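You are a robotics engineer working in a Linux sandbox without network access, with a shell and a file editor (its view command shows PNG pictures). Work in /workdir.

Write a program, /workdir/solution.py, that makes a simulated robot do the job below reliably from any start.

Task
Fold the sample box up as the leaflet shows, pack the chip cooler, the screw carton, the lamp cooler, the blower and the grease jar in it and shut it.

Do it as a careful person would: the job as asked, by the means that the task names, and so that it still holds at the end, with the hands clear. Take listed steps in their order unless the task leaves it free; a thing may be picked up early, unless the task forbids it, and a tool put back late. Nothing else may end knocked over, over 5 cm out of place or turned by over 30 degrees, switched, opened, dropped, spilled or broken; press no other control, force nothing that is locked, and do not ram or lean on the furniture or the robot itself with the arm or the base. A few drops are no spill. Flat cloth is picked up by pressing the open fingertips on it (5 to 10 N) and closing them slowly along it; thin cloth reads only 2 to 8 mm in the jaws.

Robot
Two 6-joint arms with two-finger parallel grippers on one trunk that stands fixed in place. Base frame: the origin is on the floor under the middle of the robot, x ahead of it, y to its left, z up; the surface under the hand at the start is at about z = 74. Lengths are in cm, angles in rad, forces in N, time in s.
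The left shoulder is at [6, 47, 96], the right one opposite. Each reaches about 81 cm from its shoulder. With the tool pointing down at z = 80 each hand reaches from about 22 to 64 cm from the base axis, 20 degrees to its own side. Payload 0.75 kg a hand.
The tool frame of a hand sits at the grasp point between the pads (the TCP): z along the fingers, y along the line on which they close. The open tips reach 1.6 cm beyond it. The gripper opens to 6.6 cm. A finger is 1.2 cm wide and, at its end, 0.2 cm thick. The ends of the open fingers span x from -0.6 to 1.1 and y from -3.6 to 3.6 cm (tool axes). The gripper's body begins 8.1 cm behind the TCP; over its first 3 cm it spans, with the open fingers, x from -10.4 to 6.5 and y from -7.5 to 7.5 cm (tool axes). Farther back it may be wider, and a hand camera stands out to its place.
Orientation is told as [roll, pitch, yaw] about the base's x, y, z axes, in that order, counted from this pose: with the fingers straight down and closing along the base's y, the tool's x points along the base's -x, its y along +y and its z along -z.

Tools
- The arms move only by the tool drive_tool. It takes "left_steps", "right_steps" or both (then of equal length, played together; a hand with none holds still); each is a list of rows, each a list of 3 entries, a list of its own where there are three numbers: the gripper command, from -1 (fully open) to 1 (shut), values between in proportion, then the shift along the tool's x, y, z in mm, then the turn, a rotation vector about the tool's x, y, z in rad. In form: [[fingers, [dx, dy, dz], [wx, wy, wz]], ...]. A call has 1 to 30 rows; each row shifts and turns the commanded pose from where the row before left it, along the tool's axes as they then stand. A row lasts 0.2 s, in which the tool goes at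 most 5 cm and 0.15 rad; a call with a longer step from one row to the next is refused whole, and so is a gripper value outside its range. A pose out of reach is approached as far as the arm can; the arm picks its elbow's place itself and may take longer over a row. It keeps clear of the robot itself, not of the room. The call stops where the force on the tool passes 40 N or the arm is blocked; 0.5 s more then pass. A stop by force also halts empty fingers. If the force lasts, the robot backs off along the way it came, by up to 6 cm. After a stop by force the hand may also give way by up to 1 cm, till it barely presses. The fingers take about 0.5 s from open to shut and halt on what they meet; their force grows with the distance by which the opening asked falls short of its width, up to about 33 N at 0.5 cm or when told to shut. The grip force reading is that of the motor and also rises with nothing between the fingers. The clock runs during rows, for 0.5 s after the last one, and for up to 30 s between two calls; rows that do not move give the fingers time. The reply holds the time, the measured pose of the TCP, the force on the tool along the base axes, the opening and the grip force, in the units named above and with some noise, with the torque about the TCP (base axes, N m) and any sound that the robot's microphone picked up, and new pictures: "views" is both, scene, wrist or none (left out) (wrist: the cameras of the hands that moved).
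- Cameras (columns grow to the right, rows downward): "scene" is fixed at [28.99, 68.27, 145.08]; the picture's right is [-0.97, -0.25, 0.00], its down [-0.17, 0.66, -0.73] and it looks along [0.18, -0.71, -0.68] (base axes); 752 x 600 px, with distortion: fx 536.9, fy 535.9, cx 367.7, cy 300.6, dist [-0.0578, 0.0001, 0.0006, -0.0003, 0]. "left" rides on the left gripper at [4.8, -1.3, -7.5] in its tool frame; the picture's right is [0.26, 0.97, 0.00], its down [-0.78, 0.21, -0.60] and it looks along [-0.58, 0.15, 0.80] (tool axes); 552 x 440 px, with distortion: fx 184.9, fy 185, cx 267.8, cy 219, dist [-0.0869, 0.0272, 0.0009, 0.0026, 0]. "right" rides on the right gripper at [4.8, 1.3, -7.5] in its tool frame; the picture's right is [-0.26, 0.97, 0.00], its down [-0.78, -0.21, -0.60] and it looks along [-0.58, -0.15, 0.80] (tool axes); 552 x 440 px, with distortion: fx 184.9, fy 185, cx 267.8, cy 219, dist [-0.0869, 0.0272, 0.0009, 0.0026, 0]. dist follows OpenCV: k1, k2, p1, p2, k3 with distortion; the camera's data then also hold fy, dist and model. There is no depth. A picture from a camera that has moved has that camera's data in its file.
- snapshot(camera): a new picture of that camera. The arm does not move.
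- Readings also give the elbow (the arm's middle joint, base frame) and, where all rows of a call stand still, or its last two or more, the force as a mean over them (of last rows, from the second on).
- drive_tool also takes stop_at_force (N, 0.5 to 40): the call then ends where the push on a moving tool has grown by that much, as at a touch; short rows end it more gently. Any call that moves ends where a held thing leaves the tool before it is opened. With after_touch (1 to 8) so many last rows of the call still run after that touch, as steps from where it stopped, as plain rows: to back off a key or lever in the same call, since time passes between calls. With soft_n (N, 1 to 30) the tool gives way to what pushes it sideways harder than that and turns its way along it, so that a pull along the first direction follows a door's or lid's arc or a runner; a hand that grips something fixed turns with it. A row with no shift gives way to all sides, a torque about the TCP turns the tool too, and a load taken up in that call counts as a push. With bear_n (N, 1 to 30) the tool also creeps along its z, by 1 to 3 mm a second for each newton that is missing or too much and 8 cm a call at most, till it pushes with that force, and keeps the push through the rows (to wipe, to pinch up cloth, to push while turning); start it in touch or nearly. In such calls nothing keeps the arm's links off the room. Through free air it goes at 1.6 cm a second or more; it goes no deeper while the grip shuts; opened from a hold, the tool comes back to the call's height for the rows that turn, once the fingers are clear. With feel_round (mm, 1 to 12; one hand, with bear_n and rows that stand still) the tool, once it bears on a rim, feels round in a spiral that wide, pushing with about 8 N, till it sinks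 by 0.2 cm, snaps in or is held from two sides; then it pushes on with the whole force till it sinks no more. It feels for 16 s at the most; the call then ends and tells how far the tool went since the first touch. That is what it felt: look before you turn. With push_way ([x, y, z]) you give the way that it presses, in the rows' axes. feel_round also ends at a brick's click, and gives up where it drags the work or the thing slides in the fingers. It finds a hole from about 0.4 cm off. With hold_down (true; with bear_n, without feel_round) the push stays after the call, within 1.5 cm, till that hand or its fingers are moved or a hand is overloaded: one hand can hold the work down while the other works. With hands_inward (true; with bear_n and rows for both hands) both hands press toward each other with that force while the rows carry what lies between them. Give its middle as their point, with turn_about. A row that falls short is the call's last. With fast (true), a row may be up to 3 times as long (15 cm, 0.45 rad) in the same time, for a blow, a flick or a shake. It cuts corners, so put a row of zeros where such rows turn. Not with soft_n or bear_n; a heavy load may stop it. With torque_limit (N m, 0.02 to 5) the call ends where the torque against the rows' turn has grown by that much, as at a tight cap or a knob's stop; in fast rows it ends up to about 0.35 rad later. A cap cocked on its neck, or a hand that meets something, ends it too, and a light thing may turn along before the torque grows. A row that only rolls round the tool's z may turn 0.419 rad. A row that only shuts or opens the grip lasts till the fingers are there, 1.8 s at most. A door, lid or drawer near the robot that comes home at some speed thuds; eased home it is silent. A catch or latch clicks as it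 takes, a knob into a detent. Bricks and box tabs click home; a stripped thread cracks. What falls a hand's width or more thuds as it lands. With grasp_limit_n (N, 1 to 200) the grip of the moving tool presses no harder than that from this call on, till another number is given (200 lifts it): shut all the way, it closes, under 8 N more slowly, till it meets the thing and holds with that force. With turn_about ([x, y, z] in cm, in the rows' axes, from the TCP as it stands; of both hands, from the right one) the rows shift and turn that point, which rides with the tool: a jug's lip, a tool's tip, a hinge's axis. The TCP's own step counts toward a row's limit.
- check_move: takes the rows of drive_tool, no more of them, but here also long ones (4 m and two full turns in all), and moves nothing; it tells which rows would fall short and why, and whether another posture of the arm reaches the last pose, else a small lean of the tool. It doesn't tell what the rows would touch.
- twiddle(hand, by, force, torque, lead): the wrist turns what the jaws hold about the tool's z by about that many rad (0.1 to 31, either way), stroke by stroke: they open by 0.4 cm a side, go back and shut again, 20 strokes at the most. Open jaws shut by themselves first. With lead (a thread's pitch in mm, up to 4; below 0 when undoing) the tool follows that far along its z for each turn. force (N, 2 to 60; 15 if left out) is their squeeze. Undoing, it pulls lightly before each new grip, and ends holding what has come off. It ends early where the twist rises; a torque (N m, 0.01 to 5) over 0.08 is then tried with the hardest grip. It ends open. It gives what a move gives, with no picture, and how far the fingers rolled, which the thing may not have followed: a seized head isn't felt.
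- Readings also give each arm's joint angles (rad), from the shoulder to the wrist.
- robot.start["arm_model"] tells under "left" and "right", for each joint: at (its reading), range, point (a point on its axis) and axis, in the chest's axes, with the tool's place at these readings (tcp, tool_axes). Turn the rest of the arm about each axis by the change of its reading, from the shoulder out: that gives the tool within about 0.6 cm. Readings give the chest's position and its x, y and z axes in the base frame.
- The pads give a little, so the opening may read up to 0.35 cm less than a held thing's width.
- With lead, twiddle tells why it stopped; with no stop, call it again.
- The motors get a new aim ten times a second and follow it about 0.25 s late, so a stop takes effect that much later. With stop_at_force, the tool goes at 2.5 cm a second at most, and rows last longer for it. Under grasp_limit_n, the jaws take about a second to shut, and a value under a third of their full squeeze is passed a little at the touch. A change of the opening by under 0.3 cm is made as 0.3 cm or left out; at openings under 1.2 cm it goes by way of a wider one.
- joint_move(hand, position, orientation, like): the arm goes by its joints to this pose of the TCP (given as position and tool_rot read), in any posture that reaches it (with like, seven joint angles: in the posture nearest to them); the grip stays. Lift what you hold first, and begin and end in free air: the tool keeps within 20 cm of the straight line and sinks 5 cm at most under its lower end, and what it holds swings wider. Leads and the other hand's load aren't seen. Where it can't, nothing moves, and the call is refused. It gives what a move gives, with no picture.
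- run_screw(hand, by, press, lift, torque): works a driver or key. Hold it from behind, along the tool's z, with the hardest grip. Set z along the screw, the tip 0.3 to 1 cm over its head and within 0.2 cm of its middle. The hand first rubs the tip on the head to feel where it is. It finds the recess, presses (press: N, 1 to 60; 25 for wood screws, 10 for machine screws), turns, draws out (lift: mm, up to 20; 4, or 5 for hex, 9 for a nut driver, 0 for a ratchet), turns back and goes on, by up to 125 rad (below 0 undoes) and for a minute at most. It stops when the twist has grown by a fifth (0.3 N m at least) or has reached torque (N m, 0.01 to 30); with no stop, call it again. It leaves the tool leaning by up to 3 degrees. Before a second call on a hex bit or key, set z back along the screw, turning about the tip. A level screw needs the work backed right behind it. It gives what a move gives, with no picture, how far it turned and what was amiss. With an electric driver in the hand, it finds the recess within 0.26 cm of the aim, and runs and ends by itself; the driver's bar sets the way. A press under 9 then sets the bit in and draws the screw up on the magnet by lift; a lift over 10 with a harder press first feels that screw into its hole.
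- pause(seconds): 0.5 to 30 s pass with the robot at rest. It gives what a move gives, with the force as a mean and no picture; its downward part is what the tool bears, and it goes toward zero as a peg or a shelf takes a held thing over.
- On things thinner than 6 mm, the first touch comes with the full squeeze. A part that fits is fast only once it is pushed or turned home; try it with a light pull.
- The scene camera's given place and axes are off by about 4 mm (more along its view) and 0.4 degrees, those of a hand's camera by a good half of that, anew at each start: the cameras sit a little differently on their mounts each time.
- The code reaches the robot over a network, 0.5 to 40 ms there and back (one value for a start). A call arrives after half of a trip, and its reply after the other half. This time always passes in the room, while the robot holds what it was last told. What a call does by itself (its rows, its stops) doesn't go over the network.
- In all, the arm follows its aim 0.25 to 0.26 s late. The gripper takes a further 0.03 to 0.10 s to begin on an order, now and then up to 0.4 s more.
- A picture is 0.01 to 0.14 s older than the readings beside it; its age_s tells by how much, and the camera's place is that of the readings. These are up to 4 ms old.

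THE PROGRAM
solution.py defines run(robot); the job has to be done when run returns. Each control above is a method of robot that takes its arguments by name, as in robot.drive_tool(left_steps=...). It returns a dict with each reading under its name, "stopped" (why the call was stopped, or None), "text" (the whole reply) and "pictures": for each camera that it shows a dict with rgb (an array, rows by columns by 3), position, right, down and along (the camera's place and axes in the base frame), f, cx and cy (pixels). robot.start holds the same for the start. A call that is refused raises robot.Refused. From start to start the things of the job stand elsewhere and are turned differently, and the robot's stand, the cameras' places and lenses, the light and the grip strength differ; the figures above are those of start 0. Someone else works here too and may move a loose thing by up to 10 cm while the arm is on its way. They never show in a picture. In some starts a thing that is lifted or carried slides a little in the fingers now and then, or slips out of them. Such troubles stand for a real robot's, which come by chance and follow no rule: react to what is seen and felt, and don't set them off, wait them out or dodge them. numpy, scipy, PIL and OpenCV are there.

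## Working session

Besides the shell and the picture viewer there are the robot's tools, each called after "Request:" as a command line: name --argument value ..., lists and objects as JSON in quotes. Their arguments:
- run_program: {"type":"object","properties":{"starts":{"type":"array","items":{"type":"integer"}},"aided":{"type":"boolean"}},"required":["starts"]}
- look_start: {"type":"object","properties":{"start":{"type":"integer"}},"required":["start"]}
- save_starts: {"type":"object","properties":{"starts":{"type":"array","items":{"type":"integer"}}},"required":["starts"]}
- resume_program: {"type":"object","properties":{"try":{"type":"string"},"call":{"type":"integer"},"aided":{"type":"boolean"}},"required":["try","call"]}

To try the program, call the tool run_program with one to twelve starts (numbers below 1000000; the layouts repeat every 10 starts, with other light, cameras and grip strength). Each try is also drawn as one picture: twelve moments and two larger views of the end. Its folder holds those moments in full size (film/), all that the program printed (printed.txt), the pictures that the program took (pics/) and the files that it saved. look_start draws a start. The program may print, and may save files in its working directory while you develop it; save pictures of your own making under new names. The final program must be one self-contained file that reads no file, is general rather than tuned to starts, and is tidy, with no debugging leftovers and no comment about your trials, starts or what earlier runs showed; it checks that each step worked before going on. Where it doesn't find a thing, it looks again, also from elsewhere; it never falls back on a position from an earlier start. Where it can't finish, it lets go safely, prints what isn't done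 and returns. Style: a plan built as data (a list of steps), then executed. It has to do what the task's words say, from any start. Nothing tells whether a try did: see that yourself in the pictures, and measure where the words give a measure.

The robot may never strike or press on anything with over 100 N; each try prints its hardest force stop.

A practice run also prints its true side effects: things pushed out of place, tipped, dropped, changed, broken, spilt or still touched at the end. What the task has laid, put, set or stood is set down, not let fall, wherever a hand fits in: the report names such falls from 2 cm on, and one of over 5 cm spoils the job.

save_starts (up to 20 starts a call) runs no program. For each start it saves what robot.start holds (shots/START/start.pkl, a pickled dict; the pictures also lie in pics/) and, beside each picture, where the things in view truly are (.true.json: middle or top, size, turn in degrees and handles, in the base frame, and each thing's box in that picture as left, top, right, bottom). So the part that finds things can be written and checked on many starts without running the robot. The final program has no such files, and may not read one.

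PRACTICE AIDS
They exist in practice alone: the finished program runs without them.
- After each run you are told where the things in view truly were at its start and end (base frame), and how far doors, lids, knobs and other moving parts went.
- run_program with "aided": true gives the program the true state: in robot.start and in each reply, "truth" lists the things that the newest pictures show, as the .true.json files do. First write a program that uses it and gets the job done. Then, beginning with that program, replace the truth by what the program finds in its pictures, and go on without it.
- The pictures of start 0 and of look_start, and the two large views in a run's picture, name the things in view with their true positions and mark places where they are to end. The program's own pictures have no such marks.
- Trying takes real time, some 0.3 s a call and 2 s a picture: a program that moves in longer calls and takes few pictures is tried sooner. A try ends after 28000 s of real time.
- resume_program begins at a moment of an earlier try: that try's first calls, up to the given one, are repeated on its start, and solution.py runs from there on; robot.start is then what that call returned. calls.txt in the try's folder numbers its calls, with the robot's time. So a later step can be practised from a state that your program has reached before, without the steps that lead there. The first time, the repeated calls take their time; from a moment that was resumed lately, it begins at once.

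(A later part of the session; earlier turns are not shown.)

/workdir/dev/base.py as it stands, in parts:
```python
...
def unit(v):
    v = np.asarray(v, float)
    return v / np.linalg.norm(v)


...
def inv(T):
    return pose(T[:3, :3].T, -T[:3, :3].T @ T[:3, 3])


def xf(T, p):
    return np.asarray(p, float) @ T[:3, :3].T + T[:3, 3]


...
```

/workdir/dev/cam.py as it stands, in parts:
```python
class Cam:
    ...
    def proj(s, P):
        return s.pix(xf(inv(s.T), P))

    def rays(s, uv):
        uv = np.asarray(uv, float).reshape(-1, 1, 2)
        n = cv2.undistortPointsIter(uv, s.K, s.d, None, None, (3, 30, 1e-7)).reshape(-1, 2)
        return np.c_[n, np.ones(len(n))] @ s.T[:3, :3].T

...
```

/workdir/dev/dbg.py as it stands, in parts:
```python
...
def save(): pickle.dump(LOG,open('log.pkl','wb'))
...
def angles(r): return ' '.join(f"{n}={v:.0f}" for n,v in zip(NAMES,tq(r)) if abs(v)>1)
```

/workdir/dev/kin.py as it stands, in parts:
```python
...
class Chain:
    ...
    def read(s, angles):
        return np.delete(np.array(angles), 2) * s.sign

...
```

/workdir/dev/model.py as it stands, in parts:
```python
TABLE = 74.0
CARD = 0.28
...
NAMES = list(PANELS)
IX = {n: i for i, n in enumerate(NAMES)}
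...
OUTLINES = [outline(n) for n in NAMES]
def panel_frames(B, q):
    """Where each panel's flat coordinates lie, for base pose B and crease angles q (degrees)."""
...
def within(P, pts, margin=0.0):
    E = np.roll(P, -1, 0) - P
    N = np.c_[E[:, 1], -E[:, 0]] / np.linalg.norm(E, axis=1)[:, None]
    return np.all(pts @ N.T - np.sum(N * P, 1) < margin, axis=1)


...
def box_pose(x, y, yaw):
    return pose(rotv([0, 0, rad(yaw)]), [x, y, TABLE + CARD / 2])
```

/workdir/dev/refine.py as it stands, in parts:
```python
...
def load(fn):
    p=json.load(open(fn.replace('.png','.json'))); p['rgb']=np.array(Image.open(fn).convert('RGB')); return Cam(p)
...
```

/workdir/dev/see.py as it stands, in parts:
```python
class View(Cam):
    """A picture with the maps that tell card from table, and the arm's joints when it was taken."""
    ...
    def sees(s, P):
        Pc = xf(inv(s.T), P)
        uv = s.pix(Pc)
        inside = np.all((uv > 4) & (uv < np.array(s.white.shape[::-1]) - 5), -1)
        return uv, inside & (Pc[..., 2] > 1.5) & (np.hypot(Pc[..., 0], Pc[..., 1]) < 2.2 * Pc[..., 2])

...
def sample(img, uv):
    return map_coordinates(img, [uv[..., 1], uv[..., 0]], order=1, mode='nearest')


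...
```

View /tmp/m.png

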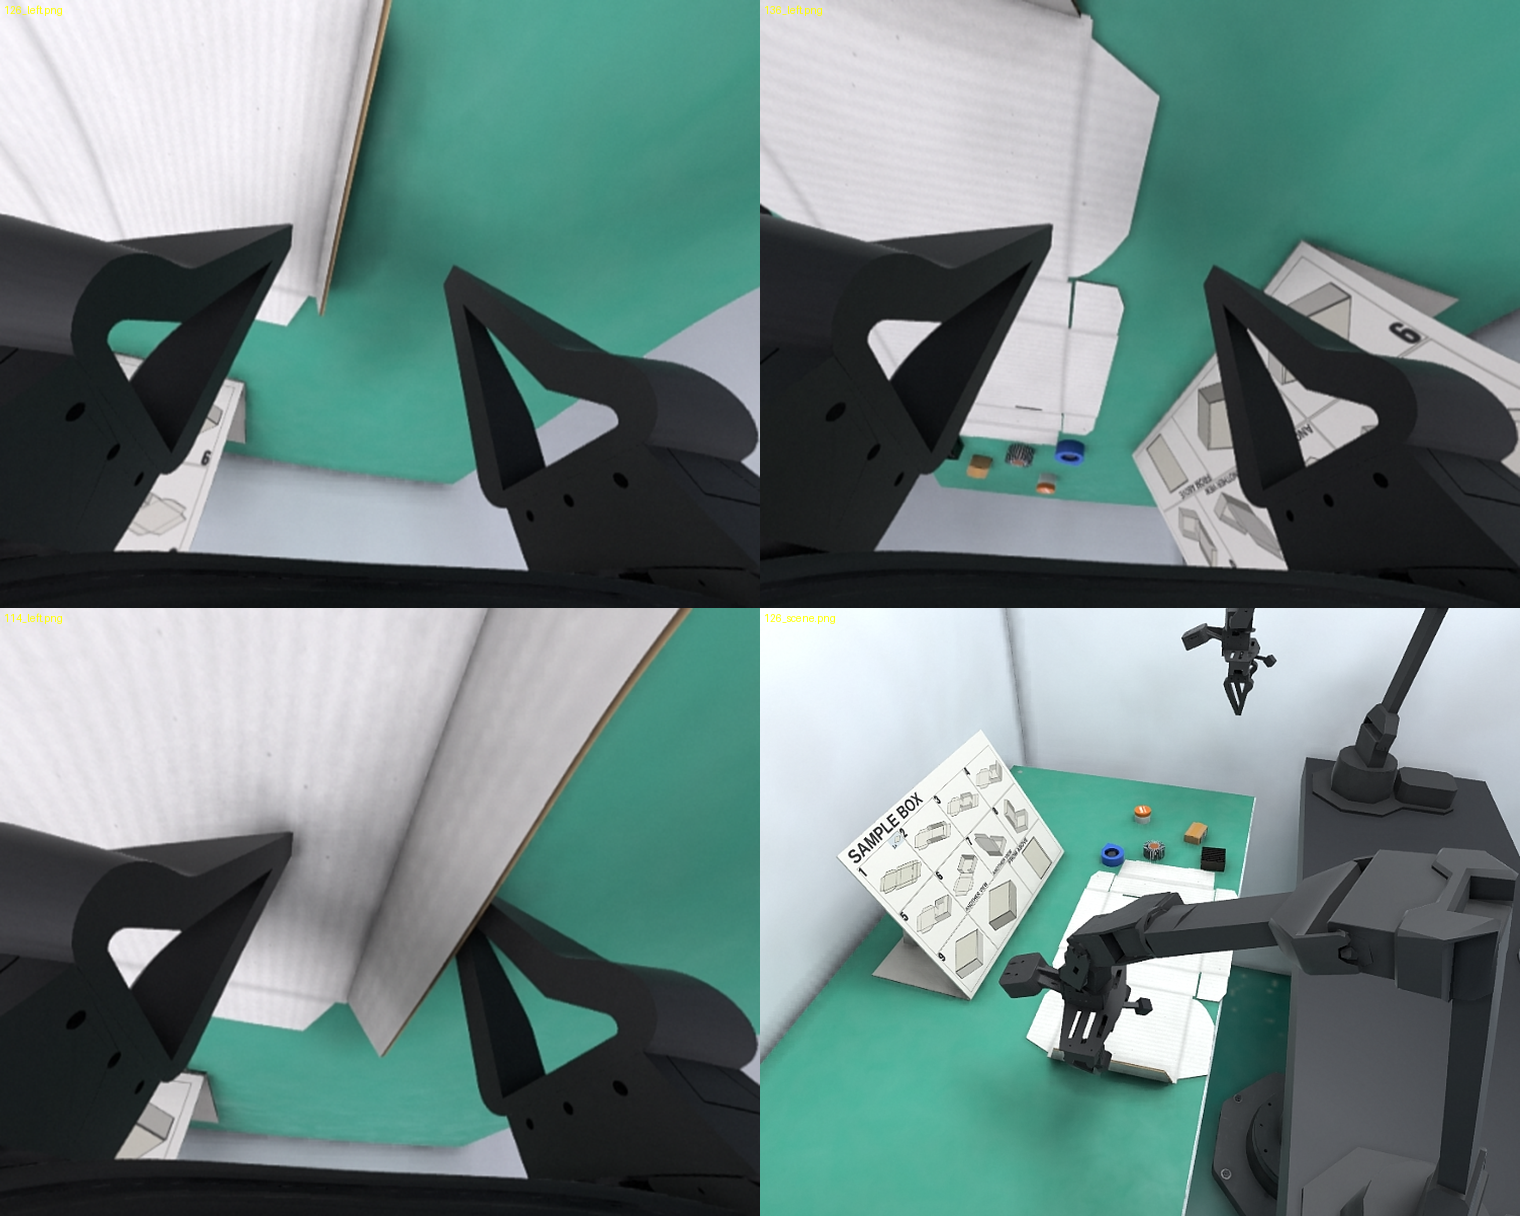

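```bash
cd /workdir/dev; cat > track.py <<'EOF'
def sides_of(P):
    return [(P[k % len(P)], P[(k + 1) % len(P)]) for k in range(6)]


FACES = np.array([[[[*a, z], [*b, z]] for a, b in sides_of(P)] for P in OUTLINES for z in (-CARD / 2, CARD / 2)])
OWNER = np.repeat(np.arange(len(NAMES)), 2)


def cut_edges():
    """The blank's cut edges, which are brown: panel, both ends and the outward normal."""
    out = []
    for i, P in enumerate(OUTLINES):
        for a, b in sides_of(P)[:len(P)]:
            n = unit([b[1] - a[1], a[0] - b[0]])
            if not any(within(Q, ((a + b) / 2 + 0.03 * n)[None])[0] for Q in OUTLINES):
                out.append([i, *a, 0, *b, 0, *n, 0])
    out = np.array(out)
    return out[:, 0].astype(int), out[:, 1:].reshape(-1, 3, 3)


CUT_OWNER, CUT_LINES = cut_edges()


def units(V):
    return V / (np.linalg.norm(V, axis=-1, keepdims=True) + 1e-12)


def cover(F, eye, rays):
    """How deep (rad) each ray lies within the box's silhouette; below zero it misses the box."""
    M = F[OWNER]
    V = np.einsum('fij,fekj->kefi', M[:, :3, :3], FACES) + M[:, :3, 3] - eye
    N = units(np.cross(V[0], V[1])) * np.sign(np.sum(M[:, :3, 2] * V[0, 0], 1))[:, None]
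    return (N.astype(np.float32).reshape(-1, 3) @ rays.T).reshape(6, len(M), -1).min(0).max(0)


def off_cut(F, eye, rays):
    """How far (rad) each ray passes from the nearest cut edge that faces the camera."""
    M = F[CUT_OWNER]
    A, B, out = np.einsum('fij,fkj->kfi', M[:, :3, :3], CUT_LINES)
    A, B = A + M[:, :3, 3] - eye, B + M[:, :3, 3] - eye
    facing = np.sum(out * units(A + B), 1) < 0.1
    A, B = units(A[facing]), units(B[facing])
    N = units(np.cross(A, B))
    beyond = np.minimum(0, np.minimum(np.cross(N, A) @ rays.T, np.cross(B, N) @ rays.T))
    return np.hypot(N @ rays.T, beyond).min(0, initial=1.0)


class Sight:
    """What a picture tells of the box: rays to card and table, to their boundary and to brown edges."""

    def __init__(s, view):
        s.view, s.eye, s.pixel = view, view.T[:3, 3], 1 / view.K[0, 0]
        f = cv2.GaussianBlur(view.rgb.astype(np.float32), (0, 0), 1.0)
        rows, cols = np.mgrid[4:f.shape[0] - 4:7, 4:f.shape[1] - 4:7].reshape(2, -1)
        label, (rays, near) = view.card[rows, cols], s.cast(np.c_[cols, rows])
        keep = near & (np.abs(label) > 0.5)
        s.grid, s.label = rays[keep], label[keep]
        tint = f[..., 1] - f[..., 0]
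        uv, n = s.ridges(np.hypot(*np.gradient(tint)), tint, 4.0)
        inside = uv - 4 * n
        good = (sample(view.green, uv + 3 * n) > 0.8) & (sample(view.card, inside) > 0.3) & (sample(view.light, uv - 2 * n) > 70)
        uv, n = [v[good][::1 + good.sum() // 600] for v in (uv, n)]
        (s.edge, near), beyond = s.cast(uv), s.cast(uv + 2 * n)[0]
        s.edge, s.beyond = s.edge[near], beyond[near]
        s.band = np.linalg.norm(s.edge - s.beyond, axis=1)
        warm = (f[..., 0] - f[..., 2]) / (f[..., 0] + 20)
        warm = warm - np.median(warm[view.card > 0.9]) if np.any(view.card > 0.9) else warm
        thin = cv2.morphologyEx(np.maximum(warm, 0), cv2.MORPH_TOPHAT, np.ones((13, 13), np.uint8))
        crest = (thin > 0.07) & (view.light > 50) & (thin >= 0.9 * cv2.dilate(thin, np.ones((3, 3), np.uint8)))
        uv = np.argwhere(crest)[:, ::-1]
        s.brown = s.cast(uv[::1 + len(uv) // 400])[0]

    def cast(s, uv):
        """Unit rays through pixels, and whether they meet the table where the work goes on."""
        d = units(s.view.rays(uv)) if len(uv) else np.zeros((0, 3))
        P = s.eye + d * ((TABLE - s.eye[2]) / np.minimum(d[:, 2], -1e-3))[:, None]
        return d.astype(np.float32), (P[:, 0] > 15) & (P[:, 0] < np.where(np.abs(P[:, 1]) < 24, 65, 72)) & (np.abs(P[:, 1]) < 61)

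    @staticmethod
    def ridges(slope, tint, least):
        """Pixels where the tint changes fastest, and the way in which it grows."""
        at = np.argwhere(slope > least)
        uv = at[:, ::-1].astype(float)
        n = units(np.stack(np.gradient(tint)[::-1], -1)[at[:, 0], at[:, 1]])
        a, b, c = [sample(slope, uv + k * n) for k in (-1, 0, 1)]
        top = (b >= a) & (b > c)
        return (uv + n * ((c - a) / (2 * (2 * b - a - c) + 1e-6))[:, None])[top], n[top]

    def score(s, F, blur):
        near = np.exp(-(off_cut(F, s.eye, s.brown) / blur) ** 2).sum()
        return s.label[cover(F, s.eye, s.grid) > 0].sum() + 0.15 * near

    def misses(s, F):
        return np.r_[cover(F, s.eye, s.beyond) + s.band, off_cut(F, s.eye, s.brown)] / s.pixel


class Box:
    """The box's place (x, y, yaw) and its crease angles, as last seen or expected."""

    def __init__(s, place):
        s.state = np.r_[place, np.zeros(len(NAMES))]
        s.doubt = np.zeros(len(s.state))

    def __getitem__(s, name):
        return s.state[3 + IX[name]]

    def expect(s, name, angle, doubt):
        s.state[3 + IX[name]], s.doubt[3 + IX[name]] = angle, doubt

    @property
    def pose(s):
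        return box_pose(*s.state[:3])

    def frames(s, state=None, **angles):
        state = (s.state if state is None else state).copy()
        for name, angle in angles.items():
            state[3 + IX[name]] = angle
        return panel_frames(box_pose(*state[:3]), state[3:])

    def fit(s, sights, slid=1.5):
        """Fits the state to the sights; returns how many boundary points agree with it, and their share."""
        s.doubt[:3] = slid, slid, 3 * slid
        free, start = np.flatnonzero(s.doubt > 0), s.state.copy()
        doubt = s.doubt[free]

        def state(x):
            full = start.copy()
            full[free] += x * doubt
            return full

        def worth(x, blur):
            F = s.frames(state(x))
            return sum(v.score(F, blur) for v in sights) - 1.5 * x @ x
        x = np.zeros(len(free))
        for size, blur in ((0.7, 0.06), (0.5, 0.05), (0.25, 0.03), (0.1, 0.02)):
            for k in np.flatnonzero(np.r_[[True] * 3, doubt[3:] > 4]):
                x = max((x + size * j * np.eye(len(x))[k] for j in range(-3, 4)), key=lambda c: worth(c, blur))
        for scale in (4.0, 1.5, 0.8):
            def residuals(c):
                F = s.frames(state(c))
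                m = np.concatenate([v.misses(F) for v in sights]) / scale
                return np.r_[0.5 * m / np.sqrt(1 + m * m / 4), c]
            x = least_squares(residuals, x, jac=lambda c: slopes(residuals, c, 0.004), max_nfev=8).x
        J = slopes(residuals, x, 0.02)
        s.state, s.spread = state(x), np.zeros(len(start))
        s.spread[free] = np.sqrt(np.diag(np.linalg.inv(J.T @ J))) * doubt
        s.doubt[free] = np.clip(3 * s.spread[free], 2, doubt)
        F = s.frames()
        m = np.abs(np.concatenate([v.misses(F)[:len(v.edge)] for v in sights]))
        return np.sum(m < 2), np.sum(m < 2) / max(1, np.sum(m < 20))


def slopes(f, x, step):
    y = f(x)
    return np.array([(f(x + step * e) - y) / step for e in np.eye(len(x))]).T
EOF
cat > off.py <<'EOF'
import os
for f in ['base','kin','cam','model','arm','see','track','room']: exec(open(os.path.dirname(os.path.abspath(__file__))+'/'+f+'.py').read())
import pickle,time,json,sys
from PIL import Image
np.set_printoptions(linewidth=200,suppress=True,precision=2)
def draw(sight,F,k=2):
    v=sight.view; im=cv2.resize(v.rgb,None,fx=k,fy=k,interpolation=cv2.INTER_CUBIC)
    def dots(uv,c):
        for p in uv:
            if np.all(np.abs(p)<3000): cv2.circle(im,(int((p[0]+.5)*k),int((p[1]+.5)*k)),1,c,-1)
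    for i,P in enumerate(OUTLINES):
        Q=np.array([[*(a+(b-a)*t),0] for a,b in sides_of(P)[:len(P)] for t in np.linspace(0,1,14)]); uv,ok=v.sees(xf(F[i],Q)); dots(uv[ok],(255,0,255))
    m=np.abs(sight.misses(F))<2; n=len(sight.edge)
    e=v.proj(sight.eye+sight.edge*20); dots(e[m[:n]],(0,0,255)); dots(e[~m[:n]],(255,0,0))
    b=v.proj(sight.eye+sight.brown*20); dots(b[m[n:]],(0,255,255)); dots(b[~m[n:]],(255,255,0))
    return im
def sheet(ims,out='/tmp/m.png',cols=2,w=760):
    h=int(w*.8); rows=(len(ims)+cols-1)//cols; M=np.zeros((rows*h,cols*w,3),np.uint8)
    for j,im in enumerate(ims): M[j//cols*h:j//cols*h+h,j%cols*w:j%cols*w+w]=cv2.resize(im,(w,h),interpolation=cv2.INTER_AREA)
    Image.fromarray(M).save(out)
def loadpic(p):
    d=json.load(open(p+'.json')); d['rgb']=np.array(Image.open(p+'.png').convert('RGB')); return d
EOF
cat > an13.py <<'EOF'
from off import *
ims=[]
for n in ('126_left','136_left','114_left','126_scene'):
    p=loadpic('../runs/022_start0/pics/'+n); 
    if 'position' not in p: print(p.keys())
    v=View(p); t=time.time(); s=Sight(v); t1=time.time()
    b=Box([42,0,2]); b.expect('tuck',50,20); r=b.fit([s],3)
    print(n,len(s.grid),len(s.edge),len(s.brown),b.state[:3],b['tuck'],b.spread[[0,1,2,-1]],r,round(t1-t,2),round(time.time()-t1,2)); ims.append(draw(s,b.frames()))
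sheet(ims)
EOF
python3 an13.py; cat ../runs/022_start0/pics/126_scene.json | head -c 500
```

```text
126_left 2548 161 206 [45.39 -3.24  5.21] 59.40451398920545 [0.07 0.01 0.1  0.21] (np.int64(132), np.float64(0.8198757763975155)) 0.04 0.15
136_left 2207 324 123 [44.04 -3.09  8.14] 50.0 [ 0.04  0.03  0.11 20.  ] (np.int64(237), np.float64(0.8061224489795918)) 0.01 0.1
114_left 2907 147 307 [45.25  1.99  6.03] 62.962495037178456 [0.07 0.01 0.07 0.29] (np.int64(147), np.float64(1.0)) 0.01 0.14
126_scene 2193 328 226 [43.59 -2.16  1.52] 75.58968721490035 [0.04 0.04 0.13 0.7 ] (np.int64(182), np.float64(0.8465116279069768)) 0.03 0.15
{"position": [28.99, 68.27, 145.08], "right": [-0.9681, -0.2507, 0.0], "down": [-0.1707, 0.6592, -0.7323], "along": [0.1836, -0.7089, -0.681], "f": 536.9, "cx": 367.7, "cy": 300.6, "fy": 535.9, "dist": [-0.0578, 0.0001, 0.0006, -0.0003, 0], "model": "radial", "age_s": 0.125}
```

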